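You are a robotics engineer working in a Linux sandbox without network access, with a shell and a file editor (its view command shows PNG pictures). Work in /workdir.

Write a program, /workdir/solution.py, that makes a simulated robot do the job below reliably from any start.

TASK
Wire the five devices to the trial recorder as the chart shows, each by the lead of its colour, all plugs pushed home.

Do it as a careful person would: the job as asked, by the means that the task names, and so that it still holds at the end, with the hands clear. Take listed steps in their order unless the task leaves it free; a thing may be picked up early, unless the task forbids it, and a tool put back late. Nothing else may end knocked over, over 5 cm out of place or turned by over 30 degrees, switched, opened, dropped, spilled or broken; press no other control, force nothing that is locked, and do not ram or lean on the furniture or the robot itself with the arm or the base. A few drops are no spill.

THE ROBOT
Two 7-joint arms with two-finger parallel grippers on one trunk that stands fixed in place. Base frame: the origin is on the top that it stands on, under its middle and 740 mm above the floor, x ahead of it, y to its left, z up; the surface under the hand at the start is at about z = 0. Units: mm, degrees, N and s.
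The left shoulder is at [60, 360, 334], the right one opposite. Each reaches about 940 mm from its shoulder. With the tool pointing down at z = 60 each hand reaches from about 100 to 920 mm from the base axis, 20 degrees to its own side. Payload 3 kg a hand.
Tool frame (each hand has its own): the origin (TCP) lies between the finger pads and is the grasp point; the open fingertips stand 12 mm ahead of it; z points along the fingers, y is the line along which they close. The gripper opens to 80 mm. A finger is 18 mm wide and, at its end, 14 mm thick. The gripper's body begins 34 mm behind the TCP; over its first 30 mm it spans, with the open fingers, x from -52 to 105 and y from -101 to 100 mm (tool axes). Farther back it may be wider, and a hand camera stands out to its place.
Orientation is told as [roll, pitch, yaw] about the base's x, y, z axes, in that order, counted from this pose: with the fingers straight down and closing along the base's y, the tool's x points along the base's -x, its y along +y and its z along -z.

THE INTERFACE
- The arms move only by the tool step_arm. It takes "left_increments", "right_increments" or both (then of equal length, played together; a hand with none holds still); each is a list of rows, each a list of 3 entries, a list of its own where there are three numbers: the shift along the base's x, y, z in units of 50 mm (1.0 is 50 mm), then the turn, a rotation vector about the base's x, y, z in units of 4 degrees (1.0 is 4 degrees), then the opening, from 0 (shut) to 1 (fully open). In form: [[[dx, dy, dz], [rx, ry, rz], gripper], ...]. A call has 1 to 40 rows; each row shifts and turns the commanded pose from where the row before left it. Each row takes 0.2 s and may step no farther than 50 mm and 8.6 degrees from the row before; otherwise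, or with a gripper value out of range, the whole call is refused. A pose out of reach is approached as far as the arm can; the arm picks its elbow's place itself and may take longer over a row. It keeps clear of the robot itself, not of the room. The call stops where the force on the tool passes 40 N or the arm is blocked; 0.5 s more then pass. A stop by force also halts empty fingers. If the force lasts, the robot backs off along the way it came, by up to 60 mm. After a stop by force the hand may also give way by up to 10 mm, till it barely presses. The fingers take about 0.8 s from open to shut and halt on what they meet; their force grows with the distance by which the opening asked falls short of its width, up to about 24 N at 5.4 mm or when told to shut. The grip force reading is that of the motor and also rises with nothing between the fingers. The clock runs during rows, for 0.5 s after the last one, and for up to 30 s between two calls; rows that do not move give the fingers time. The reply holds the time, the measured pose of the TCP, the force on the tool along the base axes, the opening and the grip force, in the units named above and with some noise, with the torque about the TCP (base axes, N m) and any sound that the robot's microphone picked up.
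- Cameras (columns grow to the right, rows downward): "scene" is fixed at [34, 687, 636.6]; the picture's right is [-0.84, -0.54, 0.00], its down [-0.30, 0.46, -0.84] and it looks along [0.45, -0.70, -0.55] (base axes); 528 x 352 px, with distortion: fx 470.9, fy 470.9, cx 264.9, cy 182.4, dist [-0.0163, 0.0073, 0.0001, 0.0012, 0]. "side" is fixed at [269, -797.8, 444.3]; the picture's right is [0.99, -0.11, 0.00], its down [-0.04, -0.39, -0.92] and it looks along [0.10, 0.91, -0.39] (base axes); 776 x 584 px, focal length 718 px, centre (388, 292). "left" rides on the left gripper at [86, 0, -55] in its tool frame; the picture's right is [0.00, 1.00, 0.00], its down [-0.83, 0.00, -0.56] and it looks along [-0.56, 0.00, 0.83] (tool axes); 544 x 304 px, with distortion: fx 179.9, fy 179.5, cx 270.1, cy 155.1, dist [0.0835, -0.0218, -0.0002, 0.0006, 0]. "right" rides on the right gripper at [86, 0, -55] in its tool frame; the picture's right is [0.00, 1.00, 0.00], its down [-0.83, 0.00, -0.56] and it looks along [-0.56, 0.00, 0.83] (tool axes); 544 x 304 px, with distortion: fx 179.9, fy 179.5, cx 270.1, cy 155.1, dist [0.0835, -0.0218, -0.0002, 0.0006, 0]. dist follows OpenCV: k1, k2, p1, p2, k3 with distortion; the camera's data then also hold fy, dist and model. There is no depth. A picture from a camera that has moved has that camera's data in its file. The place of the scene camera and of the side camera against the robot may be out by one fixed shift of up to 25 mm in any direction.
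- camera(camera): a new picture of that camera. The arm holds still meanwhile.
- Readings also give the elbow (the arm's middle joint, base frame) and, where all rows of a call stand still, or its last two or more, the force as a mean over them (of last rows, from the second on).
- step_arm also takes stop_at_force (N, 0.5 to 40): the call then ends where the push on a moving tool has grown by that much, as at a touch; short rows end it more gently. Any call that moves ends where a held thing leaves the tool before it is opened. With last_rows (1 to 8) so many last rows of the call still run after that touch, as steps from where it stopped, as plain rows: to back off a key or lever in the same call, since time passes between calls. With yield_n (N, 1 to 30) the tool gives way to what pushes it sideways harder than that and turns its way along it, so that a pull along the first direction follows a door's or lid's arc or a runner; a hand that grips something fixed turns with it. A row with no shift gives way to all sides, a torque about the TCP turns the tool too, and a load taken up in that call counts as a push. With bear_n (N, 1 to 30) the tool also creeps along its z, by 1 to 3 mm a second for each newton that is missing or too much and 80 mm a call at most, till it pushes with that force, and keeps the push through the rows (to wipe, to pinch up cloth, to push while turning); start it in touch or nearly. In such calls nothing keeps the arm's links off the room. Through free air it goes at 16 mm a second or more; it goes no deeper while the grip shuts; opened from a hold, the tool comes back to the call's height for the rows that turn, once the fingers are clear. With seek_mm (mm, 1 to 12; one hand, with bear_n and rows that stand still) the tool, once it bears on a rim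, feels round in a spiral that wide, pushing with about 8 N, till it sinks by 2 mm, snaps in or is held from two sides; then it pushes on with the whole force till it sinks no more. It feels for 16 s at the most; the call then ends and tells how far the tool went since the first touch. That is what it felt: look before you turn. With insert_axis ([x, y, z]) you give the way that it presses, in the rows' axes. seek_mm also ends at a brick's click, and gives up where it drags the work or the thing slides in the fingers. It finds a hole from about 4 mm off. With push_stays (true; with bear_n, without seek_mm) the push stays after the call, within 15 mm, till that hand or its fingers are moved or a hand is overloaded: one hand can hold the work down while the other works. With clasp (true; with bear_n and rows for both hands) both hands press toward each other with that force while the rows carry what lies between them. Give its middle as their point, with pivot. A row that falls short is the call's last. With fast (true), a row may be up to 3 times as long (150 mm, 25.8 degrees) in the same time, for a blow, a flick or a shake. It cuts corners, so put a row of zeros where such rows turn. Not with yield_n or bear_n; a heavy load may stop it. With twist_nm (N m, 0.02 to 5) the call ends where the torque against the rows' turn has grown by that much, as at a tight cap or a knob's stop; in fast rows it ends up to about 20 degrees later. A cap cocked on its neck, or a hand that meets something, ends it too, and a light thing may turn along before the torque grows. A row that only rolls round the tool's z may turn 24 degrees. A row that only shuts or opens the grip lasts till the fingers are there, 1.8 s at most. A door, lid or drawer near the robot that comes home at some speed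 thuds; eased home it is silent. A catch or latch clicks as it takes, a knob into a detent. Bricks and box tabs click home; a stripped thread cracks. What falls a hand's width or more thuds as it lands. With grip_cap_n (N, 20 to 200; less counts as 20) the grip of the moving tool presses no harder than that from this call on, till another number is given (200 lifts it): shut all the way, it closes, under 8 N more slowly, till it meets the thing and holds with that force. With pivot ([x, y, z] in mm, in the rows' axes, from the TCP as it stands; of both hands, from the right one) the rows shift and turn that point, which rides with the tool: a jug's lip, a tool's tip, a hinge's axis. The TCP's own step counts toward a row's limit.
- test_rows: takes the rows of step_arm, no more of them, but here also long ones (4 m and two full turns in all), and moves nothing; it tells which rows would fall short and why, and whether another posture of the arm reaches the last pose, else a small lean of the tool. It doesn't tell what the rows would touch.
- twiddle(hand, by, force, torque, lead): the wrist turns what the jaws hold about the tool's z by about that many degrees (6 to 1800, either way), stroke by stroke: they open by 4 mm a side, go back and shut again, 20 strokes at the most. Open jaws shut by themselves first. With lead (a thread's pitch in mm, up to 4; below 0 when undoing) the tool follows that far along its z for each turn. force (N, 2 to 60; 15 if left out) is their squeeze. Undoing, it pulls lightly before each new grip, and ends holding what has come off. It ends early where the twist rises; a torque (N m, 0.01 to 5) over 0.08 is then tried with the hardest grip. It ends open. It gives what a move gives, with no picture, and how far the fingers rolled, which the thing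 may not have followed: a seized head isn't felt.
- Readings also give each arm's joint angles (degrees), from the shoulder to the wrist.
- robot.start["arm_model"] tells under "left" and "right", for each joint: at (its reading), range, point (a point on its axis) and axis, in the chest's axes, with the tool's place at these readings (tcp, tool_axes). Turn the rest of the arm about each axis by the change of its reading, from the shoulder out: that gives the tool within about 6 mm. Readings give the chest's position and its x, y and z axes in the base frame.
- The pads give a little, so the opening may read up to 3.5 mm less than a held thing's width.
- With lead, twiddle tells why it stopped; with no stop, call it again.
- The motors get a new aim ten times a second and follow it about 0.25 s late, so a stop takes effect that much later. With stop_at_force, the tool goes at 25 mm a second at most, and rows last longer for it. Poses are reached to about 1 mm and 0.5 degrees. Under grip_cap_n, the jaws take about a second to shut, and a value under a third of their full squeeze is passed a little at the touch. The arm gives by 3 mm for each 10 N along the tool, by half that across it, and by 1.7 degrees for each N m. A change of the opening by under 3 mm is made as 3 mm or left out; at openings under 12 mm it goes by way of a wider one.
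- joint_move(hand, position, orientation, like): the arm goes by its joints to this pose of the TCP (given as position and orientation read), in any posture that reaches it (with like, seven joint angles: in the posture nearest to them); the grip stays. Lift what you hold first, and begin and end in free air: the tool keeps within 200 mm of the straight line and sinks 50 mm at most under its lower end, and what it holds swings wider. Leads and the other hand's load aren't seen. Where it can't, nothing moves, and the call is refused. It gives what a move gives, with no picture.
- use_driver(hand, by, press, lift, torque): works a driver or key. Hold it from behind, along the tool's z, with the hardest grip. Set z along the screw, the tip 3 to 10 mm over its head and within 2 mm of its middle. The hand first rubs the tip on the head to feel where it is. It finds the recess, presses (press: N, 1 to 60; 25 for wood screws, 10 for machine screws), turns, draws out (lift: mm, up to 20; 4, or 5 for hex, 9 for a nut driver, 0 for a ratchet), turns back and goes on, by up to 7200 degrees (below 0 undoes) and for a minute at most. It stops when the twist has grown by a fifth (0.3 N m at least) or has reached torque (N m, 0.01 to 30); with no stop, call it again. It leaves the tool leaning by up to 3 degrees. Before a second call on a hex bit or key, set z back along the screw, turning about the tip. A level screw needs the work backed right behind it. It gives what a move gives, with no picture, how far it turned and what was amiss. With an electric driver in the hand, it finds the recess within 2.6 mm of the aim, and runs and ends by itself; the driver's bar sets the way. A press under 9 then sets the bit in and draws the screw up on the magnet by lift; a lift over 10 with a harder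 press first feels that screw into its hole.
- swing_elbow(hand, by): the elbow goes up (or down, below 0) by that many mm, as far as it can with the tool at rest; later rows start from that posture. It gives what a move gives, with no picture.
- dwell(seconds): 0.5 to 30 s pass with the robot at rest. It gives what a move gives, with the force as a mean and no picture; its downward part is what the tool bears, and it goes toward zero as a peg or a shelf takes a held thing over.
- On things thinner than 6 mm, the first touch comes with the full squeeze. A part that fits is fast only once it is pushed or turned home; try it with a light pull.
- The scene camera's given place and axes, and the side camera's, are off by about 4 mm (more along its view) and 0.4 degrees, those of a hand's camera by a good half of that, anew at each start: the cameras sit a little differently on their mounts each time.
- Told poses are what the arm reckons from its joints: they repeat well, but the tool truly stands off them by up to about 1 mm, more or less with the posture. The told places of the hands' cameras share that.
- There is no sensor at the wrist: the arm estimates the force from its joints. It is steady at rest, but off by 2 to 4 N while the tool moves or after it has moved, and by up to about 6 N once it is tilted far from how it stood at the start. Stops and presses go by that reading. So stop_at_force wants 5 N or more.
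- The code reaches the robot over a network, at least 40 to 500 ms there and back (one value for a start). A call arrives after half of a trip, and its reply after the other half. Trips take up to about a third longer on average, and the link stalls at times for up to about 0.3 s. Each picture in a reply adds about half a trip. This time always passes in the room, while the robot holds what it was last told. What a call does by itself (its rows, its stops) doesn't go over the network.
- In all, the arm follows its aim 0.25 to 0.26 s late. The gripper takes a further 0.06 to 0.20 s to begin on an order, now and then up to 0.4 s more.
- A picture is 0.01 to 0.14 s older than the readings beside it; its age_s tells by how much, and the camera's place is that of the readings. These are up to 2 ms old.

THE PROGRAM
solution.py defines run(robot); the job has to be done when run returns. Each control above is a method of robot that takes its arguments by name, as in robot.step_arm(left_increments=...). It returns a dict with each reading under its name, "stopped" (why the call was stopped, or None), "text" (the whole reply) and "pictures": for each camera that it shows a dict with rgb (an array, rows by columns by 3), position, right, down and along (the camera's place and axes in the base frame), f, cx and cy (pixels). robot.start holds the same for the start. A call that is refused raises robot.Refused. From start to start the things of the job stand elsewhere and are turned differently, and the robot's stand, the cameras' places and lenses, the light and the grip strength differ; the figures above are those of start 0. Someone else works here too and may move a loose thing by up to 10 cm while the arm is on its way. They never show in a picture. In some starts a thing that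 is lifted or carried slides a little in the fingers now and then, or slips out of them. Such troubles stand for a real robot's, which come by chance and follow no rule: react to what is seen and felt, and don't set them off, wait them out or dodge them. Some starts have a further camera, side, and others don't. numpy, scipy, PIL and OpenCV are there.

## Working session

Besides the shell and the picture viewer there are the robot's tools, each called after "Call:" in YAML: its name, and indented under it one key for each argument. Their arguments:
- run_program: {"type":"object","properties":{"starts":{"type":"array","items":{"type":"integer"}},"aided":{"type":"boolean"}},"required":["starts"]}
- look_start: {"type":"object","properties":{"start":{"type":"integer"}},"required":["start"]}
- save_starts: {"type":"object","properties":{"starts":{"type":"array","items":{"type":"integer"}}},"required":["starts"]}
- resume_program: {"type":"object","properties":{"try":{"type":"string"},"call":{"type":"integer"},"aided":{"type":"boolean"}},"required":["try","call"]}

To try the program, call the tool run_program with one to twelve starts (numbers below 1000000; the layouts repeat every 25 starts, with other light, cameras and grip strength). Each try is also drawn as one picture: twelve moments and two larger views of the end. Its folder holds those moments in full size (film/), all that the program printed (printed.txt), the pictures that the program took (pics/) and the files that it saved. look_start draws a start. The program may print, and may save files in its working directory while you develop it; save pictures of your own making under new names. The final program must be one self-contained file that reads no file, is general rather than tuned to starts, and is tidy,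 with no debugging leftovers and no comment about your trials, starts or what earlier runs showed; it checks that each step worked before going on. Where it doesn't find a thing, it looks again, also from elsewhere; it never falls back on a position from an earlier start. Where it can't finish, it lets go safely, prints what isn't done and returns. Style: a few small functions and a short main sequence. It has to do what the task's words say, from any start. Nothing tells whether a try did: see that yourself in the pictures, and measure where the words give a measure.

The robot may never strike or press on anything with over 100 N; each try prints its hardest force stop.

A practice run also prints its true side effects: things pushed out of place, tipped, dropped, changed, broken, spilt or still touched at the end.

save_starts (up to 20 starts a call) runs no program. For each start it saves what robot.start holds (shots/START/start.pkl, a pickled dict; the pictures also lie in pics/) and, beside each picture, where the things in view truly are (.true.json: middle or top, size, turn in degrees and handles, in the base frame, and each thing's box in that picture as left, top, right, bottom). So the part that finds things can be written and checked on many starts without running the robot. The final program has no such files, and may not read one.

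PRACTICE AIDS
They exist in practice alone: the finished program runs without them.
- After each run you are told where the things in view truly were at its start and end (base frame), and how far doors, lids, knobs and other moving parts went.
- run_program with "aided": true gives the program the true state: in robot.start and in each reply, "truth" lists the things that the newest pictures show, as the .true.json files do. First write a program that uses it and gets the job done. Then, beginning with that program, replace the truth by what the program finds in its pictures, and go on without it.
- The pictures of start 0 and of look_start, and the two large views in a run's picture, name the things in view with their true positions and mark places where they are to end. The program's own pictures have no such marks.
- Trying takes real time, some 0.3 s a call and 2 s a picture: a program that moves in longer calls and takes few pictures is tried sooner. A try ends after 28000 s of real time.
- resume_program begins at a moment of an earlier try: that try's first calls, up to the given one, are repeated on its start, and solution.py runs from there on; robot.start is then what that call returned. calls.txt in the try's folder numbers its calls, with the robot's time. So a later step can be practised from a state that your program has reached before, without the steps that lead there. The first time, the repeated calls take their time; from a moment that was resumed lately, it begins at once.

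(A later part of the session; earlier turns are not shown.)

```bash
cd /workdir; cat p1.py
```

```text
"""Wires the five devices to the trial recorder, each by the lead of its colour.

Both hand cameras are calibrated on the finger pads and then find the row of sockets.  After
that the program repeats: look over the table, choose the plug that is easiest to take, and
either plug it in or first lay it where it can be taken properly.  Units are mm and degrees.
"""
from collections import namedtuple
from contextlib import suppress
from functools import cached_property
from itertools import combinations, permutations, product

import cv2
import numpy as np
from scipy.ndimage import map_coordinates
from scipy.optimize import least_squares
from scipy.spatial import ConvexHull
from scipy.spatial.transform import Rotation
from scipy.special import expit

# ---------------------------------------------------------------- the equipment

Kind = namedtuple("Kind", "width height tip round hole")
JACK = Kind(15.0, 15.0, 30.0, True, (7.5, 7.5))
SQUARE = Kind(17.0, 14.0, 13.0, False, (13.0, 10.5))
FLAT = Kind(21.0, 12.0, 9.0, False, (15.0, 6.0))
BODY, CORD = 32.0, 4.0      # the length of a plug's body, the thickness of a cord
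KIND = {"green": JACK, "blue": SQUARE, "orange": SQUARE, "red": JACK, "black": FLAT}
# A colour's range of hue, and the saturation of a pixel that it half covers.
HUE = {"green": (50, 182, 0.27), "blue": (182, 260, 0.34), "orange": (11, 40, 0.38), "red": (-25, 11, 0.35)}
CHART = {"MIC": "green", "CAM": "blue", "HEAT": "orange", "STOP": "red", "SCREEN": "black"}

# A socket: its place along the row from the recorder's middle, and how far the hand has to
# lean back and how far back it has to hold the plug to stay clear of what stands above.
Socket = namedtuple("Socket", "unit label along lean hold")
SOCKETS = [Socket("device", "MIC", 355, 10, 16), Socket("device", "CAM", 270, 22, 26),
           Socket("device", "HEAT", 185, 16, 26), Socket("recorder", "HEAT", 96, 4, 16),
           Socket("recorder", "MIC", 48, 4, 16), Socket("recorder", "CAM", 0, 4, 16),
           Socket("recorder", "SCREEN", -48, 4, 16), Socket("recorder", "STOP", -96, 4, 16),
           Socket("device", "STOP", -195, 16, 21), Socket("device", "SCREEN", -310, 10, 16)]
SOCKET_HEIGHT = 34.8
# Cases, lenses, posts, button and monitor, as boxes (low corner, high corner) along the row.
FITTINGS = np.array([[[0, -347, -9], [90, 392, 63]], [[0, 248, 110], [90, 292, 158]],
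                     [[14, 160, 0], [90, 380, 202]], [[14, -220, 0], [90, -170, 95]],
                     [[28, -392, 0], [90, -228, 178]], [[115, -330, 0], [330, 330, 350]]], float)

# ---------------------------------------------------------------- the hand

DOWN = np.diag([-1.0, 1.0, -1.0])
UP = np.array([0.0, 0.0, 1.0])
CAMERA_AT = np.array([86.0, 0.0, -55.0])
CAMERA_AXES = np.array([[0, 1, 0], [-0.8272, 0, -0.5619], [-0.5619, 0, 0.8272]])
FINGER_ROW = 196        # the fingers show in the picture from this row on
PAD_OUTLINE = np.array([[6.6, 41, 10.6], [6.6, 50.8, 10.6], [6.6, 50.8, -3.8],
                        [-13.2, 50.8, -3.8], [-13.2, 41, -3.8]])
STILL = (np.zeros(3), np.zeros(3))
SHORT_HOLD = 70        # held by its cord this near, a plug can still be carried
ALL_CLEAR = 270        # from this height on the hand can swing without meeting the equipment
GENTLY = {"stop_at_force": 10}
# Where each hand goes to look over the table: ahead, to its own side, up, and its lean.
OUTLOOKS = [(410, 190, 280, -20), (390, 130, 180, -5), (400, 340, 180, -5)]

Plug = namedtuple("Plug", "colour at yaw fit view")      # at: the middle of its body
# A grasp is direct if the plug can go into its socket as it is held; else it is only laid elsewhere.
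# back: the shift that first draws it out from under other cords.
Grasp = namedtuple("Grasp", "cost hand plug pose skew lean hold width opening back socket direct")


def heading(yaw):
    return np.array([np.cos(np.radians(yaw)), np.sin(np.radians(yaw)), 0.0])


def turned(yaw):
    return np.array([heading(yaw), heading(yaw + 90), UP])


def bearing(direction):
    return np.degrees(np.arctan2(direction[1], direction[0]))


def wrap(angle):
    return (angle + 180) % 360 - 180


def attitude(yaw=0.0, lean=0.0):
    """Tool axes with the camera behind the fingers and the fingers leaning ahead."""
    return Rotation.from_euler("ZY", [yaw, -lean], degrees=True).as_matrix() @ DOWN


class Pose(namedtuple("Pose", "at axes")):
    @property
    def yaw(self):
        return bearing(np.cross(self.axes[:, 1], UP))

    def moved(self, by):
        return Pose(self.at + by, self.axes)


# ---------------------------------------------------------------- seeing

class View:
    """A hand camera's picture together with the place that it was taken from."""

    def __init__(self, picture, position, axes):
        self.picture, self.rgb, self.at, self.axes = picture, picture["rgb"], position, axes

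    @cached_property
    def masks(self):
        return colour_masks(self)

    def project(self, points):
        c = self.picture
        k1, k2, p1, p2, _ = c["dist"]
        q = (np.asarray(points, float) - self.at) @ self.axes.T
        depth = np.maximum(q[..., 2], np.hypot(q[..., 0], q[..., 1]) / 1.75)
        x, y = q[..., 0] / depth, q[..., 1] / depth
        r2 = x * x + y * y
        gain = 1 + k1 * r2 + k2 * r2 * r2
        u = x * gain + 2 * p1 * x * y + p2 * (r2 + 2 * x * x)
        v = y * gain + 2 * p2 * x * y + p1 * (r2 + 2 * y * y)
        return np.stack([c["f"] * u + c["cx"], c["fy"] * v + c["cy"]], -1)

    def sample(self, image, points):
        """The image's values at a sheet of points in space; zero outside the picture."""
        uv = self.project(points).astype(np.float32)
        return cv2.remap(image, uv[..., 0], uv[..., 1], cv2.INTER_LINEAR)

    def cover(self, solids, grow=0):
        """The pixels that these convex solids cover."""
        mask = np.zeros(self.rgb.shape[:2], np.uint8)
        for corners in solids:
            cv2.fillConvexPoly(mask, cv2.convexHull(self.project(corners).round().astype(np.int32)), 1)
        return cv2.dilate(mask, np.ones((2 * grow + 1,) * 2, np.uint8)) > 0


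def sheet(xs, ys, zs):
    """A two-dimensional grid of points; one of the three coordinates is a single number."""
    return np.stack(np.meshgrid(xs, ys, zs, indexing="ij"), -1).squeeze().astype(float)


TABLE = sheet(np.arange(150, 600, 2.0), np.arange(-560, 560, 2.0), 0)


def corners(low, high):
    return np.array(list(product(*zip(low, high))), float)


def camera_offset(pictures):
    """Where the camera truly sits on the hand, from the outline of the open pads."""
    greys = [cv2.GaussianBlur(p["rgb"].max(2).astype(np.float32), (0, 0), 0.8) for p in pictures]
    grey = np.max([g / np.median(g[170:260, 140:400]) for g in greys], 0)
    steps = np.linspace(0.2, 0.8, 7)[:, None]
    points = np.concatenate([a + steps * (b - a) for a, b in zip(PAD_OUTLINE, PAD_OUTLINE[1:])])
    tangents = np.repeat(np.diff(PAD_OUTLINE, axis=0), len(steps), 0)
    points, tangents = np.r_[points, points * [1, -1, 1]], np.r_[tangents, tangents * [-1, 1, -1]]

    def outline(offset):
        view = View(pictures[0], CAMERA_AT + offset, CAMERA_AXES)
        uv = view.project(points)
        d = view.project(points + 0.01 * tangents) - uv
        return uv, np.c_[d[:, 1], -d[:, 0]] / np.linalg.norm(d, axis=1, keepdims=True)

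    def contrast(uv, normal, half):
        outer, inner = (map_coordinates(grey, (uv + s * normal).T[::-1], order=1) for s in (half, -half))
        return (np.minimum(outer, 0.9) - inner).T

    tries = np.array(list(product(range(-6, 7), range(-6, 7), range(-14, 15, 2)))) @ CAMERA_AXES
    offset = max(tries, key=lambda t: contrast(*outline(t), 2.5).sum())
    for reach in (3, 2, 2):
        uv, normal = outline(offset)
        near = uv[:, None] + np.arange(-reach, reach, 0.1)[:, None] * normal[:, None]
        edge = near[np.arange(len(uv)), contrast(near, normal[:, None], 1.0).argmax(1)]
        offset = least_squares(lambda t: ((outline(t)[0] - edge) * normal).sum(1), offset,
                               loss="soft_l1", f_scale=0.3).x
    return offset


def match_hole(view, place, kind):
    """The middle of the socket's hole near this place, and how well its shape matches."""
    step, (width, height) = 0.25, kind.hole
    ys, zs = np.arange(-20, 20, step), np.arange(-16, 16, step)
    patch = view.sample(view.rgb, place + sheet(0, ys, zs)).mean(2).astype(np.float32)
    a, b = np.meshgrid(*(np.arange(-s / 2 - 3.5, s / 2 + 3.6, step) for s in kind.hole), indexing="ij")
    rim = np.hypot(a, b) - width / 2 if kind.round else np.maximum(abs(a) - width / 2, abs(b) - height / 2)
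    match = cv2.matchTemplate(patch, np.tanh(rim).astype(np.float32), cv2.TM_CCOEFF_NORMED)
    i, j = np.unravel_index(match.argmax(), match.shape)
    ray = place + [0, ys[i] - a[0, 0], zs[j] - b[0, 0]] - view.at
    return view.at + ray * (SOCKET_HEIGHT - view.at[2]) / ray[2], match.max()


def find_row(views):
    """The foot of the recorder's middle socket, or None unless the sockets show as expected."""
    along = np.array([[0, s.along, SOCKET_HEIGHT] for s in SOCKETS])
    origins = sheet(np.arange(440, 600, 1.5), np.arange(-250, 250, 1.5), 0)
    places = origins[:, :, None] + along
    total = count = 0
    for view in views:
        grey = np.log(view.rgb.mean(2) + 10).astype(np.float32)
        spots = (cv2.GaussianBlur(grey, (0, 0), 7) - cv2.GaussianBlur(grey, (0, 0), 2)).clip(-1, 0.4)
        ahead = abs(places[..., 1] - view.at[1]) < 130
        total = total + ahead * map_coordinates(spots, view.project(places).T[::-1], order=1).T
        count = count + ahead
    score = (total / np.maximum(count, 1)).sum(-1)
    origin = origins[np.unravel_index(score.argmax(), score.shape)]
    found = []
    for socket, offset in zip(SOCKETS, along):
        view = min(views, key=lambda v: abs(v.at[1] - origin[1] - offset[1]))
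        place, match = match_hole(view, origin + offset, KIND[CHART[socket.label]])
        if match > 0.8:
            found.append(place - offset)
    return np.median(found, 0) if len(found) >= 8 else None


def colour_masks(view):
    """For each lead, how much each pixel has its colour (0 to 1)."""
    rgb = cv2.GaussianBlur(view.rgb.astype(np.float32), (0, 0), 0.6)
    table = rgb[:FINGER_ROW, 130:410].reshape(-1, 3)
    table = table[table.sum(1) >= np.median(table.sum(1))]
    hue, saturation, value = cv2.split(cv2.cvtColor(rgb / np.median(table, 0), cv2.COLOR_RGB2HSV))
    hue = np.where(hue > 300, hue - 360, hue)
    size = int(40 * view.picture["f"] / view.at[2]) | 1
    shade = value / cv2.blur(cv2.morphologyEx(value, cv2.MORPH_CLOSE, np.ones((size, size))), (size, size))
    masks = {colour: np.clip(saturation / half - 0.5, 0, 1) * (hue > low) * (hue <= high)
             for colour, (low, high, half) in HUE.items()}
    masks["black"] = np.clip((0.64 - shade) / 0.26, 0, 1) * np.clip((0.5 - saturation) / 0.15, 0, 1)
    return {colour: mask.astype(np.float32) for colour, mask in masks.items()}


def rod(start, end, radius):
    return np.array([[x, *(radius * heading(a)[:2])] for x in (start, end) for a in range(0, 360, 30)])


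def shape(kind):
    """The corners of a plug's body, of its sleeve, of the first piece of its cord and of its tip."""
    half = np.array([BODY, kind.width, kind.height]) / 2
    body = rod(-half[0], half[0], half[1]) if kind.round else corners(-half, half)
    return body, rod(-26, -16, 3.5), rod(-38, -26, 2), rod(16, 16 + kind.tip, kind.hole[0] / 2 - 1)


SHAPE = {colour: shape(kind) for colour, kind in KIND.items()}


def solids(colour, at, yaw):
    return [at + solid @ turned(yaw) for solid in SHAPE[colour]]


def comparison(view, visible, colour, near):
    """A function that draws a plug about here and gives it with the picture's own pixels."""
    window = view.cover([near + corners([-38, -38, -7], [38, 38, 7])]) & visible
    window &= sum(mask for other, mask in view.masks.items() if other not in (colour, "black")) < 0.5
    if window.sum() > 5000:
        window[::2] = window[:, ::2] = False
    pixels, seen = np.argwhere(window)[:, ::-1], view.masks[colour][window]

    def draw(at, yaw):
        hulls = [ConvexHull(view.project(solid)).equations for solid in solids(colour, at, yaw)[:3]]
        outside = np.min([(edges[:, :2] @ pixels.T + edges[:, 2:]).max(0) for edges in hulls], 0)
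        return expit(-outside / 0.6), seen

    return draw


def agreement(drawn, seen):
    return (drawn * np.minimum(drawn, seen)).sum() / ((drawn ** 2).sum() + 5)


def fit_plug(view, visible, colour, near):
    """The lying plug whose outline best explains the coloured patch near this place."""
    draw, height = comparison(view, visible, colour, near), KIND[colour].height / 2

    def residual(q):
        return np.r_[np.subtract(*draw([q[0], q[1], height], q[2])), 0.05 * (q[:2] - near[:2])]

    def doubt(result):
        """The misfit, doubled if the sleeve that tells the plug's back from its front is not in sight."""
        sleeve = np.r_[result.x[:2], 0] - np.array([[[22], [28], [34]]]) * heading(result.x[2])
        return result.cost * (2 - view.sample(visible.astype(np.float32), sleeve + height * UP).mean())

    yaw = min(range(-180, 180, 20), key=lambda a: (residual(np.r_[near[:2], a]) ** 2).sum())
    x, y, yaw = min((least_squares(residual, np.r_[near[:2], yaw + turn], x_scale=[1, 1, 4], ftol=1e-3, max_nfev=12)
                     for turn in (0, 90, 180, 270)), key=doubt).x
    at = np.array([x, y, height])
    return Plug(colour, at, wrap(yaw), agreement(*draw(at, yaw)), view)


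def find_plugs(view, visible, colour):
    """The loose plugs of this colour: patches on the table that are too thick to be cord."""
    level = TABLE + 7 * UP
    thick = cv2.blur(view.sample(view.masks[colour] * visible, level), (7, 7))
    thick[abs(level[..., 1] - view.at[1]) > 1.15 * view.at[2]] = 0
    plugs = []
    while thick.max() > 0.55 and len(plugs) < 4:
        near = level[np.unravel_index((thick + cv2.GaussianBlur(thick, (0, 0), 3)).argmax(), thick.shape)]
        plugs.append(fit_plug(view, visible, colour, near))
        explained = view.sample(view.cover(solids(*plugs[-1][:3]), 2).astype(np.uint8), level) > 0
        thick[explained | (np.linalg.norm(level - near, axis=2) < 12)] = 0
    return [plug for plug in plugs if plug.fit > 0.65]


def trace_cord(plug):
    """The points of the cord behind a plug that show, each with its heading toward the plug and
    its distance from the body's front.  Where other cords hide it, it is taken to run on beneath."""
    masks, turns = plug.view.masks, np.arange(-36, 37, 3)
    own, hiding = (cv2.GaussianBlur(mask, (0, 0), 0.8) for mask in (masks[plug.colour], sum(masks.values())))
    at, yaw, points, misses = plug.at - 28 * heading(plug.yaw), plug.yaw, [], 0
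    for distance in range(54, 230, 10):
        at = np.r_[at[:2], 3.5 if distance < 70 else CORD / 2]
        ahead = at - np.array([heading(yaw + turn) for turn in turns])[:, None] * np.arange(4, 19, 2)[:, None]
        seen, hidden = (plug.view.sample(mask, ahead).mean(1) for mask in (own, hiding))
        best = ((seen + 0.05 * hidden + 0.02) * (1 - (turns / 80) ** 2)).argmax()
        yaw += turns[best]
        at = at - 10 * heading(yaw)
        misses = 0 if seen[best] > 0.05 else misses + (1 if hidden[best] < 0.2 else 0.25)
        if misses > 2:
            break
        if not misses:
            points.append((at, yaw, distance))
    return points
```

```bash
cd /workdir; cat p2.py
```

```text
# ---------------------------------------------------------------- moving

class Hand:
    """One arm with its gripper and its camera."""

    def __init__(self, robot, side):
        self.robot, self.side, self.sign = robot, side, 1 if side == "left" else -1
        self.reply, self.opening, self.camera, self.heard = robot.start, 80.0, CAMERA_AT, ""

    def read(self, name):
        return np.array(self.reply[f"{self.side}_{name}"], float)

    @property
    def at(self):
        return self.read("position")

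    @property
    def pose(self):
        return Pose(self.at, Rotation.from_euler("xyz", self.read("orientation"), degrees=True).as_matrix() @ DOWN)

    def play(self, steps, **options):
        """Runs these (shift, turn) steps and tells whether nothing stopped them."""
        rows = [[(shift / 50).tolist(), (turn / 4).tolist(), self.opening / 80] for shift, turn in steps]
        for first in range(0, len(rows), 40):
            self.reply = self.robot.step_arm(**{f"{self.side}_increments": rows[first:first + 40]}, **options)
            self.heard += self.reply.get("heard", "")
            if self.reply["stopped"]:
                return False
        return True

    def go(self, *poses, step=45, **options):
        steps = []
        for start, end in zip((self.pose, *poses), poses):
            shift, turn = end.at - start.at, Rotation.from_matrix(end.axes @ start.axes.T).as_rotvec(degrees=True)
            count = int(max(np.linalg.norm(shift) / step, np.linalg.norm(turn) / 8)) + 1
            steps += [(shift / count, turn / count)] * count + [STILL]
        return self.play(steps + [STILL], **options)

    def shift(self, by, **options):
        return self.play([(np.array(by, float), np.zeros(3)), STILL, STILL], **options)

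    def set_opening(self, opening):
        self.opening = float(opening)
        self.play([STILL] * 3)

    def place(self, picture, pose):
        return View(picture, pose.at + pose.axes @ self.camera, CAMERA_AXES @ pose.axes.T)

    def shoot(self):
        return self.robot.camera(camera=self.side)["pictures"][self.side], self.pose

    def look(self):
        return self.place(*self.shoot())

    def unfold(self, pose):
        """Goes by the joints to the posture most like the arm's first one.  The hand swings wide on the way."""
        angles = Rotation.from_matrix(pose.axes @ DOWN).as_euler("xyz", degrees=True)
        with suppress(self.robot.Refused):
            self.reply = self.robot.joint_move(hand=self.side, position=pose.at.tolist(), orientation=angles.tolist(),
                                               like=self.robot.start[f"{self.side}_joint angles"])
            self.reply = self.robot.swing_elbow(hand=self.side, by=100)
        self.go(pose)

    def rise(self, x, y, z=280, lean=-20):
        """Goes to a place over the hand's own side of the table and tells whether it got there."""
        pose = Pose(np.array([x, self.sign * y, z], float), attitude(0, lean))
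        if self.go(pose) and z > ALL_CLEAR:
            if self.at[2] < ALL_CLEAR:      # an arm that is folded up has to reach out first
                self.go(Pose(np.r_[400, self.at[1:]], self.pose.axes), pose)
            if self.at[2] < ALL_CLEAR:      # a wrist that has turned over rises only leaning ahead
                self.go(Pose(np.r_[self.at[:2] + [30, 0], ALL_CLEAR + 50], attitude(0, 35)))
            if self.at[2] > ALL_CLEAR and abs(self.read("joint angles")[[2, 4]]).max() > 55:
                self.unfold(pose)
        return np.linalg.norm(self.at - pose.at) < 20

    def strain(self, pose):
        """A cost for poses too near the shoulder, too far from it, or with the wrist turned too far."""
        arm = pose.at - 207 * pose.axes[:, 2] - [60, 360 * self.sign, 334]
        near = 315 - np.hypot(arm[..., 0], arm[..., 1])
        cost = 2 * np.maximum(0, near) + 5 * np.maximum(0, near - 20) + 0.05 * abs(arm[..., 1])
        cost += 20 * np.maximum(0, np.linalg.norm(arm, axis=-1) - 750)
        return cost + 8 * np.maximum(0, abs(pose.yaw - bearing(arm.T).T) - 110)


def hand_points(opening):
    """Points all over the gripper, in the tool's axes."""
    side = opening / 2
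    finger = np.r_[sheet([-9, 0, 9], [side, side + 14], [12, 0, -12]).reshape(-1, 3),
                   sheet([-9, 9], side + 30, [-14, -22]).reshape(-1, 3)]
    return np.r_[finger, finger * [1, -1, 1], GRIPPER_BODY]


GRIPPER_BODY = np.concatenate([sheet(*axes).reshape(-1, 3) for axes in (
    ([-25, 25], np.linspace(-102, 102, 11), [-34, -64, -94]), ([-52, -38], [-20, 0, 20], [-34, -52, -70, -88, -104]),
    ([70, 105], [-25, 25], [-50, -80]), ([-45, 45], [-45, 0, 45], [-130, -180]))])


def clearance(points, boxes):
    """The least distance of these points from boxes given by middle, axes and half size."""
    middles, axes, halves = boxes
    inside = np.einsum("bij,pbj->pbi", axes, points[:, None] - middles)
    return (abs(inside) - halves).max(2).min()


# ---------------------------------------------------------------- the state of the job

def sockets_for(colour):
    return [socket for socket in SOCKETS if CHART[socket.label] == colour]


def on_table(chart, points):
    """The values of a map of the table under these points."""
    cells = (points[..., :2] - TABLE[0, 0, :2]) / 2
    return map_coordinates(chart, np.moveaxis(cells, -1, 0), order=1)


def cells(points):
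    """The places of these points in a map of the table, as OpenCV draws them."""
    return ((points[:, 1::-1] - TABLE[0, 0, 1::-1]) / 2).round().astype(np.int32)


def course(row, colour):
    """A map of the distance from the line on which a lead will lie once both of its plugs are in;
    it is negative between that line and the row."""
    a, b = (socket.along for socket in sockets_for(colour))
    half = abs(a - b) / 2
    depth = 60 + np.sqrt(155 ** 2 - (half - 28) ** 2)
    line = np.array([[0, half], [-60, half], [-depth, 28], [-depth, -28], [-60, -half], [0, -half]])
    line, blank = [cells(line + row[:2] + [0, (a + b) / 2])], np.ones(TABLE.shape[:2], np.uint8)
    distance = 2 * cv2.distanceTransform(cv2.polylines(blank.copy(), line, False, 0), cv2.DIST_L2, 5)
    return np.where(cv2.fillPoly(blank, line, 0), distance, -distance)


class Bench:
    """The row of sockets, which of them hold a plug, and the plugs that still lie loose."""

    def __init__(self, row):
        self.row, self.filled, self.loose, self.views, self.cords = row, [], [], [], {}
        self.courses = {colour: course(row, colour) for colour in KIND}
        self.order = ()     # the order in which the remaining leads are meant to be done
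        self.home = {}      # for each plug that snapped in: how far out it looked just after
        self.tried = []     # the grasps that have not led to a plug in a socket
        self.laid = []      # the colour and the spot of each plug that was laid down again

    def mouth(self, socket):
        return self.row + [0, socket.along, SOCKET_HEIGHT]

    def seat(self, socket):
        return self.mouth(socket) - [BODY / 2, 0, 0]

    def free(self, colour):
        return [socket for socket in sockets_for(colour) if socket not in self.filled]

    def others(self, plug):
        return [other for other in self.loose if other.colour != plug.colour or np.linalg.norm(other.at - plug.at) > 12]

    def obstacles(self, plug):
        boxes = [(box.mean(0) + self.row, np.eye(3), np.ptp(box, axis=0) / 2) for box in FITTINGS]
        boxes += [(self.mouth(s) - [22, 0, 0], np.eye(3), [22, 10, 8]) for s in self.filled]
        boxes += [(other.at, turned(other.yaw), np.array([BODY, *KIND[other.colour][:2]]) / 2) for other in self.others(plug)]
        return [np.array(part) for part in zip(*boxes)]

    def visible(self, view):
        """The pixels in which a loose plug could show."""
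        hidden = view.cover([corners(*box) for box in FITTINGS[:4] + self.row])
        for socket in self.filled:
            hidden |= view.cover(solids(CHART[socket.label], self.seat(socket), 0)[:2], 2)
        hidden[FINGER_ROW:] = True
        return ~hidden

    def standing_out(self, view, socket):
        """How far the socket's plug stands out of it, or None if there is no plug in it."""
        colour, seat = CHART[socket.label], self.seat(socket)
        outs = np.arange(-5, KIND[colour].tip + 14, 0.5)
        draw = comparison(view, True, colour, seat - [KIND[colour].tip / 2, 0, 0])
        fits = [agreement(*draw(seat - [out, 0, 0], 0)) for out in outs]
        out = outs[np.argmax(fits)]
        return out if max(fits) > 0.55 and out < KIND[colour].tip + 3 else None

    def check_sockets(self, views):
        """Notes which sockets hold a plug, and strikes off the plugs that are no longer home."""
        outs = {s: self.standing_out(min(views, key=lambda v: np.linalg.norm(v.at - self.seat(s))), s) for s in SOCKETS}
        self.filled = [socket for socket in SOCKETS if outs[socket] is not None]
        first = {s: outs[s] if out is None else out for s, out in self.home.items() if s in self.filled}
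        self.home = {s: out for s, out in first.items() if outs[s] <= min(out + 1.5, 4.5)}

    def find_loose(self, views):
        self.loose = []
        for colour in KIND:
            seen = [plug for view in views if self.free(colour) for plug in find_plugs(view, self.visible(view), colour)]
            apart = []
            for plug in sorted(seen, key=lambda p: np.linalg.norm(p.view.at - p.at) / 500 - p.fit):
                if all(np.linalg.norm(plug.at - p.at) > (12 if plug.view is p.view else 17) for p in apart):
                    apart.append(plug)
            self.loose += apart[:len(self.free(colour))]
        self.views = views
        self.map_cords(views)

    def map_cords(self, views):
        """For each lead, a map of where its cord lies or hangs, as far as all these views agree."""
        heights = np.arange(3, 34, 3)
        votes = {colour: np.full((len(heights), *TABLE.shape[:2]), np.nan, np.float32) for colour in KIND}
        for view in views:
            visible, close = self.visible(view), view.at[2] < 200
            grow = 5 if close else 2
            plugs = view.cover([solid for plug in self.loose for solid in solids(*plug[:3])], grow)
            places = [view.project(TABLE + height * UP).astype(np.float32) for height in heights]
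            for colour, mask in view.masks.items():
                seen = 2 * cv2.medianBlur(mask, 5) - 0.7 if close else mask * (2.5 if colour == "black" else 6) - 0.3
                seen = cv2.dilate(seen.clip(0, 1), np.ones((3, 3) if close else (2, 2)))
                own = view.cover([solid for plug in self.loose if plug.colour == colour for solid in solids(*plug[:3])], grow)
                seen[~visible | own | plugs & (colour == "black")] = np.nan
                beneath = np.where(plugs & (seen < 0.5), np.nan, seen)
                for layer, uv, height in zip(votes[colour], places, heights):
                    vote = cv2.remap(beneath if height < 5 else seen, uv, None, cv2.INTER_NEAREST, borderValue=np.nan)
                    np.fmin(layer, vote, out=layer)
        self.cords = {colour: np.nan_to_num(layers[:1 if len(self.free(colour)) == 2 else None]).max(0)
                      for colour, layers in votes.items()}

    def clutter(self, plug):
        """A map of what there is on the table besides this plug and the cord that is seen to lead to it."""
        traced = np.array([plug.at] + [at for at, _, _ in trace_cord(plug)])
        own = cv2.polylines(self.cords[plug.colour].copy(), [cells(traced)], False, 0, 10)
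        chart = np.max([own] + [cord for colour, cord in self.cords.items() if colour != plug.colour], 0)
        seated = [(CHART[socket.label], self.seat(socket), 0) for socket in self.filled]
        for other in self.others(plug) + seated:
            for solid in solids(*other[:3]):
                cv2.fillConvexPoly(chart, cv2.convexHull(cells(solid)), 1)
        return chart

    def shuts_in(self, socket, plug):
        """Whether a plug in this socket would keep the fingers from this loose one."""
        return plug.at[0] > self.row[0] - 80 and abs(plug.at[1] - self.mouth(socket)[1]) < 38


# ---------------------------------------------------------------- choosing a grasp

def pinch(between, yaw, lean):
    """The pose whose fingers close on this point with their tips just off the table."""
    height = 12 * np.cos(np.radians(lean)) + 9 * np.sin(np.radians(lean)) + min(1.5, between[2] / 4)
    axes = attitude(yaw, lean)
    return Pose(between + axes[:, 2] * (height - between[2]) / axes[2, 2], axes)


def lane(bench, pose, height=75):
    """The pose raised and drawn back to where the hand can move along the row and turn."""
    x = bench.row[0] - 66 - min(70, abs(pose.yaw))
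    return Pose(np.array([min(pose.at[0], x), pose.at[1], height]), pose.axes)


def aloft(bench, pose):
    """The pose high over the lane, leaning back where there is room so that the arm needn't fold up."""
    at = lane(bench, pose, 135).at
    return Pose(at, attitude(pose.yaw, max(-20, (at[0] - bench.row[0] + 66) / 3)))


def handles(plug, cord):
    """Where a plug can be held: the point, the heading and width there, the distance from the
    body's front, and the hand's turns against that heading and its leans that will do."""
    for hold in (11, 16, 21, 26):
        skews = (0, -12, 12, -28, 28, 180) if hold == 16 else (0, -12, 12)
        yield plug.at - (hold - BODY / 2) * heading(plug.yaw), plug.yaw, KIND[plug.colour].width, hold, skews, (10, 16, 22, 27)
    for at, yaw, hold in cord:
        yield at, yaw, CORD, hold, (0, -25, 25, -50, 50, 180), (6,)


def crossings(chart, plug, cord):
    """The distances from the body's front at which something else crosses a plug or its cord."""
    kind, found = KIND[plug.colour], []
    straight = [(plug.at - (d - BODY / 2) * heading(plug.yaw), plug.yaw, d) for d in np.arange(-kind.tip - 2, 50, 3)]
    for at, yaw, distance in straight + [(at + d * heading(yaw), yaw, hold - d) for at, yaw, hold in cord for d in (3, 0, -3)]:
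        half = kind.width / 2 if 0 <= distance <= BODY else CORD
        patch = on_table(chart, at + sheet(np.arange(-4, 5), [-half - 5, -half / 2, 0, half / 2, half + 5], 0) @ turned(yaw))
        if max(patch[4, 1:4].max(), patch[:, [0, 4]].max(0).min()) > 0.5:
            found.append(distance)
    return np.array(found, float)


def way_out(chart, plug, crossed, between, along, width, hold):
    """The shift that draws a plug, held here, out from under what crosses it, and a cost for what might catch."""
    last = crossed[crossed < hold].max(initial=-np.inf)
    back = np.clip(last + KIND[plug.colour].tip + 10, 70 * (hold > SHORT_HOLD), 130)
    swept = sheet(-np.linspace(12, 12 + back, 40), np.linspace(-1, 1, 9) * (width / 2 + 12), 0) @ turned(along) + between
    cost = 1500 * any(abs(crossed - hold) < 11) + 300 * (last > BODY + 3) + 0.5 * back
    return -back * heading(along), cost + 700 * (back > 0) * on_table(chart, swept).max()


def crowding(chart, pose, opening):
    """A cost for cords under the fingers, and a higher one for a cord that they would take in between them."""
    def strip(across):
        return on_table(chart, sheet(np.linspace(-12, 12, 13), np.r_[across, -across], 10) @ pose.axes.T + pose.at)

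    under, between = strip(opening / 2 + np.arange(15)).mean(), strip(np.linspace(0, opening / 2, 16)).max(1).mean()
    return 300 * np.tanh(under / 0.15) + 600 * np.clip(3 * between - 0.3, 0, 1)


def grasps(bench, plug, hands):
    """All ways to take this plug that keep the hand clear of everything rigid, each with a cost."""
    boxes, chart, cord = bench.obstacles(plug), bench.clutter(plug), trace_cord(plug)
    crossed = crossings(chart, plug, cord)
    maybe_two = sum(other.colour == plug.colour for other in bench.loose) < len(bench.free(plug.colour))
    failed = [old for old in bench.tried if np.linalg.norm(old.plug.at - plug.at) < 12]
    for between, along, width, hold, skews, leans in handles(plug, cord):
        back, risk = way_out(chart, plug, crossed, between, along, width, hold)
        for skew, lean, spare in product(skews, leans, (6, 13)):
            yaw, slant = wrap(along + skew), abs(np.sin(np.radians(skew)))
            pose, opening = pinch(between, yaw, lean), max(13, width + spare + 34 * slant)
            points = hand_points(opening) @ pose.axes.T + pose.at
            above = points + 20 * UP
            room = clearance(np.r_[points, above, above + (lane(bench, pose).at - pose.at - 20 * UP) / 2], boxes)
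            if room < 2 or abs(yaw) > 100 or (pose.at + back)[0] > max(pose.at[0], bench.row[0] - 90):
                continue
            cost = risk + crowding(chart, pose, opening) * (2 if width == CORD else 1)
            cost += 250 * slant + 12 * max(0, 7 - room) + 2 * lean + 2 * abs(hold - 16) - 3 * spare
            cost += max(0, abs(yaw) - 45) + 200 * (skew == 180) + 400 * (maybe_two and width != CORD)
            cost += sum(200 * (old.width == width) + 100 * (abs(old.hold - hold) < 12) for old in failed)
            for hand in hands:
                strain = max(hand.strain(pose), hand.strain(pose.moved(back)))
                yield Grasp(cost + strain, hand, plug, pose, skew, lean, hold, width, opening, back, None, False)


def seated_pose(bench, grasp, socket):
    """Where the hand stands when the plug that it took is home in this socket."""
    rise = grasp.pose.at[2] - grasp.plug.at[2]
    back = grasp.hold + rise * np.tan(np.radians(grasp.lean))
    return Pose(bench.mouth(socket) + [-back, 0, rise], attitude(0, grasp.lean))


def cheapest(options):
    return min(options, default=None, key=lambda option: option.cost)


def best_grasp(bench, ways, socket):
    """The best of these ways for a plug that is meant for this socket or, without one, is only in the way."""
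    moves = sum(old.plug.colour == way.plug.colour and not old.direct for old in bench.tried for way in ways[:1])
    options = [way._replace(cost=way.cost + 500 + 100 * moves, socket=socket) for way in ways]
    for way in ways:
        if socket and way.skew != 180 and way.width != CORD and way.lean >= socket.lean and way.hold >= socket.hold:
            cost = way.cost + way.hand.strain(lane(bench, seated_pose(bench, way, socket)))
            options.append(way._replace(cost=cost, socket=socket, direct=True))
    return cheapest(options)


# ---------------------------------------------------------------- choosing the next plug

def along_plug(colour, at, yaw):
    """Points along a lying plug, from behind its sleeve to the middle of its tip."""
    return at[..., None, :] + np.linspace(-34, (BODY + KIND[colour].tip) / 2, 8)[:, None] * heading(yaw)


def end_cost(bench, plug, socket):
    """A cost for dragging the lead's other plug along, or for crossing over it."""
    for other in bench.others(plug):
        if other.colour == plug.colour:
            side, goal = np.sign(plug.at[1] - other.at[1]), bench.mouth(socket)[1]
            crossed = socket != max(sockets_for(plug.colour), key=lambda s: side * s.along)
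            over = np.clip(45 - side * (goal - other.at[1]), 0, 100)
            return 900 * crossed + 5 * over + 0.6 * abs(goal - plug.at[1]) + 400 * bench.shuts_in(socket, other)
    return 0


def destination(bench, plug):
    return min(bench.free(plug.colour), key=lambda socket: end_cost(bench, plug, socket))


def burial(bench, colour, points, socket):
    """How surely the finished lead of this colour would cover a plug along these points (0 to 1).
    One that it only cuts off from its socket counts in part."""
    distance, goal = on_table(bench.courses[colour], points), on_table(bench.courses[colour], bench.seat(socket)[None])
    return np.maximum(np.clip((34 - abs(distance).min(-1)) / 18, 0, 1), 0.4 * (distance.max(-1) < 0) * (goal[0] > 0))


def harm(bench, colour, plug):
    shut_in = any(bench.shuts_in(socket, plug) for socket in bench.free(colour))
    return max(shut_in, burial(bench, colour, along_plug(*plug[:3]), destination(bench, plug)))


def lead_orders(bench):
    """For each lead, the cost of the best order that starts with it, and that order."""
    colours, best = [colour for colour in KIND if bench.free(colour)], {}
    harms = {(a, b): sum(harm(bench, a, plug) for plug in bench.loose if plug.colour == b) for a, b in permutations(colours, 2)}
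    for order in permutations(colours):
        cost = 300 * sum(harms[pair] for pair in combinations(order, 2)) + 1500 * len(bench.free(order[0]))
        cost += 100 * sum(old.plug.colour == order[0] for old in bench.tried)
        best[order[0]] = min(best.get(order[0], (np.inf,)), (cost, order))
    return best


def in_the_way(bench, grasp, plug):
    if plug.colour == grasp.plug.colour:
        return plug is not grasp.plug and bench.shuts_in(grasp.socket, plug)
    return harm(bench, grasp.plug.colour, plug) > 0.55


def free_spot(bench, hands, grasp):
    """A bare place near the plug that no earlier lead will cover, from which a hand can bring it to its socket."""
    plug, spots, clutter = grasp.plug, TABLE[::2, ::2], bench.clutter(grasp.plug)
    socket = grasp.socket or destination(bench, plug)
    start, leaning = plug.at + grasp.back, attitude(0, max(10, socket.lean))
    lying, path = along_plug(plug.colour, spots, 0), np.linspace(start, spots, 40, axis=2)
    distance = np.linalg.norm(spots - start, axis=2)
    cost = distance + (distance / 14) ** 2 + 0.2 * abs(spots[..., 1] - bench.mouth(socket)[1])
    cost += 0.7 * np.maximum(0, start[0] - spots[..., 0]) + 8 * np.maximum(0, spots[..., 0] - bench.row[0] + 88)
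    cost += 20 * np.maximum(0, abs(spots[..., 1] - bench.row[1]) - 470)
    cost += 2500 * on_table(cv2.GaussianBlur(clutter, (0, 0), 8), lying[:, :, 2:]).max(2)
    cost += 300 * on_table(cv2.dilate(clutter, np.ones((3, 3))), path[:, :, 4:]).max(2)
    cost += grasp.hand.strain(Pose(spots - [grasp.hold - BODY / 2, 0, 0], attitude(0, grasp.lean)))
    cost += np.min([hand.strain(Pose(spots, leaning)) + hand.strain(Pose(bench.seat(socket), leaning)) for hand in hands], 0)
    cost += sum(150 * np.exp(-((spots - old) ** 2).sum(2) / 800) for colour, old in bench.laid if colour == plug.colour)
    for weight, colour in zip((600, 150, 150, 150), bench.order[:bench.order.index(plug.colour)]):
        cost += weight * burial(bench, colour, lying, socket)
    for other in bench.others(plug):
        if other.colour == plug.colour:
            cost += 200 * ((spots[..., 1] > other.at[1]) != (plug.at[1] > other.at[1]))
    return spots[np.unravel_index(cost.argmin(), cost.shape)]


def choose(bench, hands):
    """The next grasp: on the plug whose turn it is, or first on one that its lead would bury."""
    orders, options = lead_orders(bench), []
    ways = [list(grasps(bench, plug, hands)) for plug in bench.loose]
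    for plug, found in zip(bench.loose, ways):
        for socket in bench.free(plug.colour) if found else ():
            grasp = best_grasp(bench, found, socket)
            options.append(grasp._replace(cost=grasp.cost + orders[plug.colour][0] + end_cost(bench, plug, socket)))
    if not options:
        return None
    grasp = cheapest(options)
    bench.order = orders[grasp.plug.colour][1]
    rescues = [best_grasp(bench, found, None) for plug, found in zip(bench.loose, ways)
               if found and grasp.direct and in_the_way(bench, grasp, plug)]
    return cheapest([rescue for rescue in rescues if rescue.cost < 1300 and not in_the_way(
        bench, grasp, rescue.plug._replace(at=free_spot(bench, hands, rescue), yaw=0))]) or grasp
```

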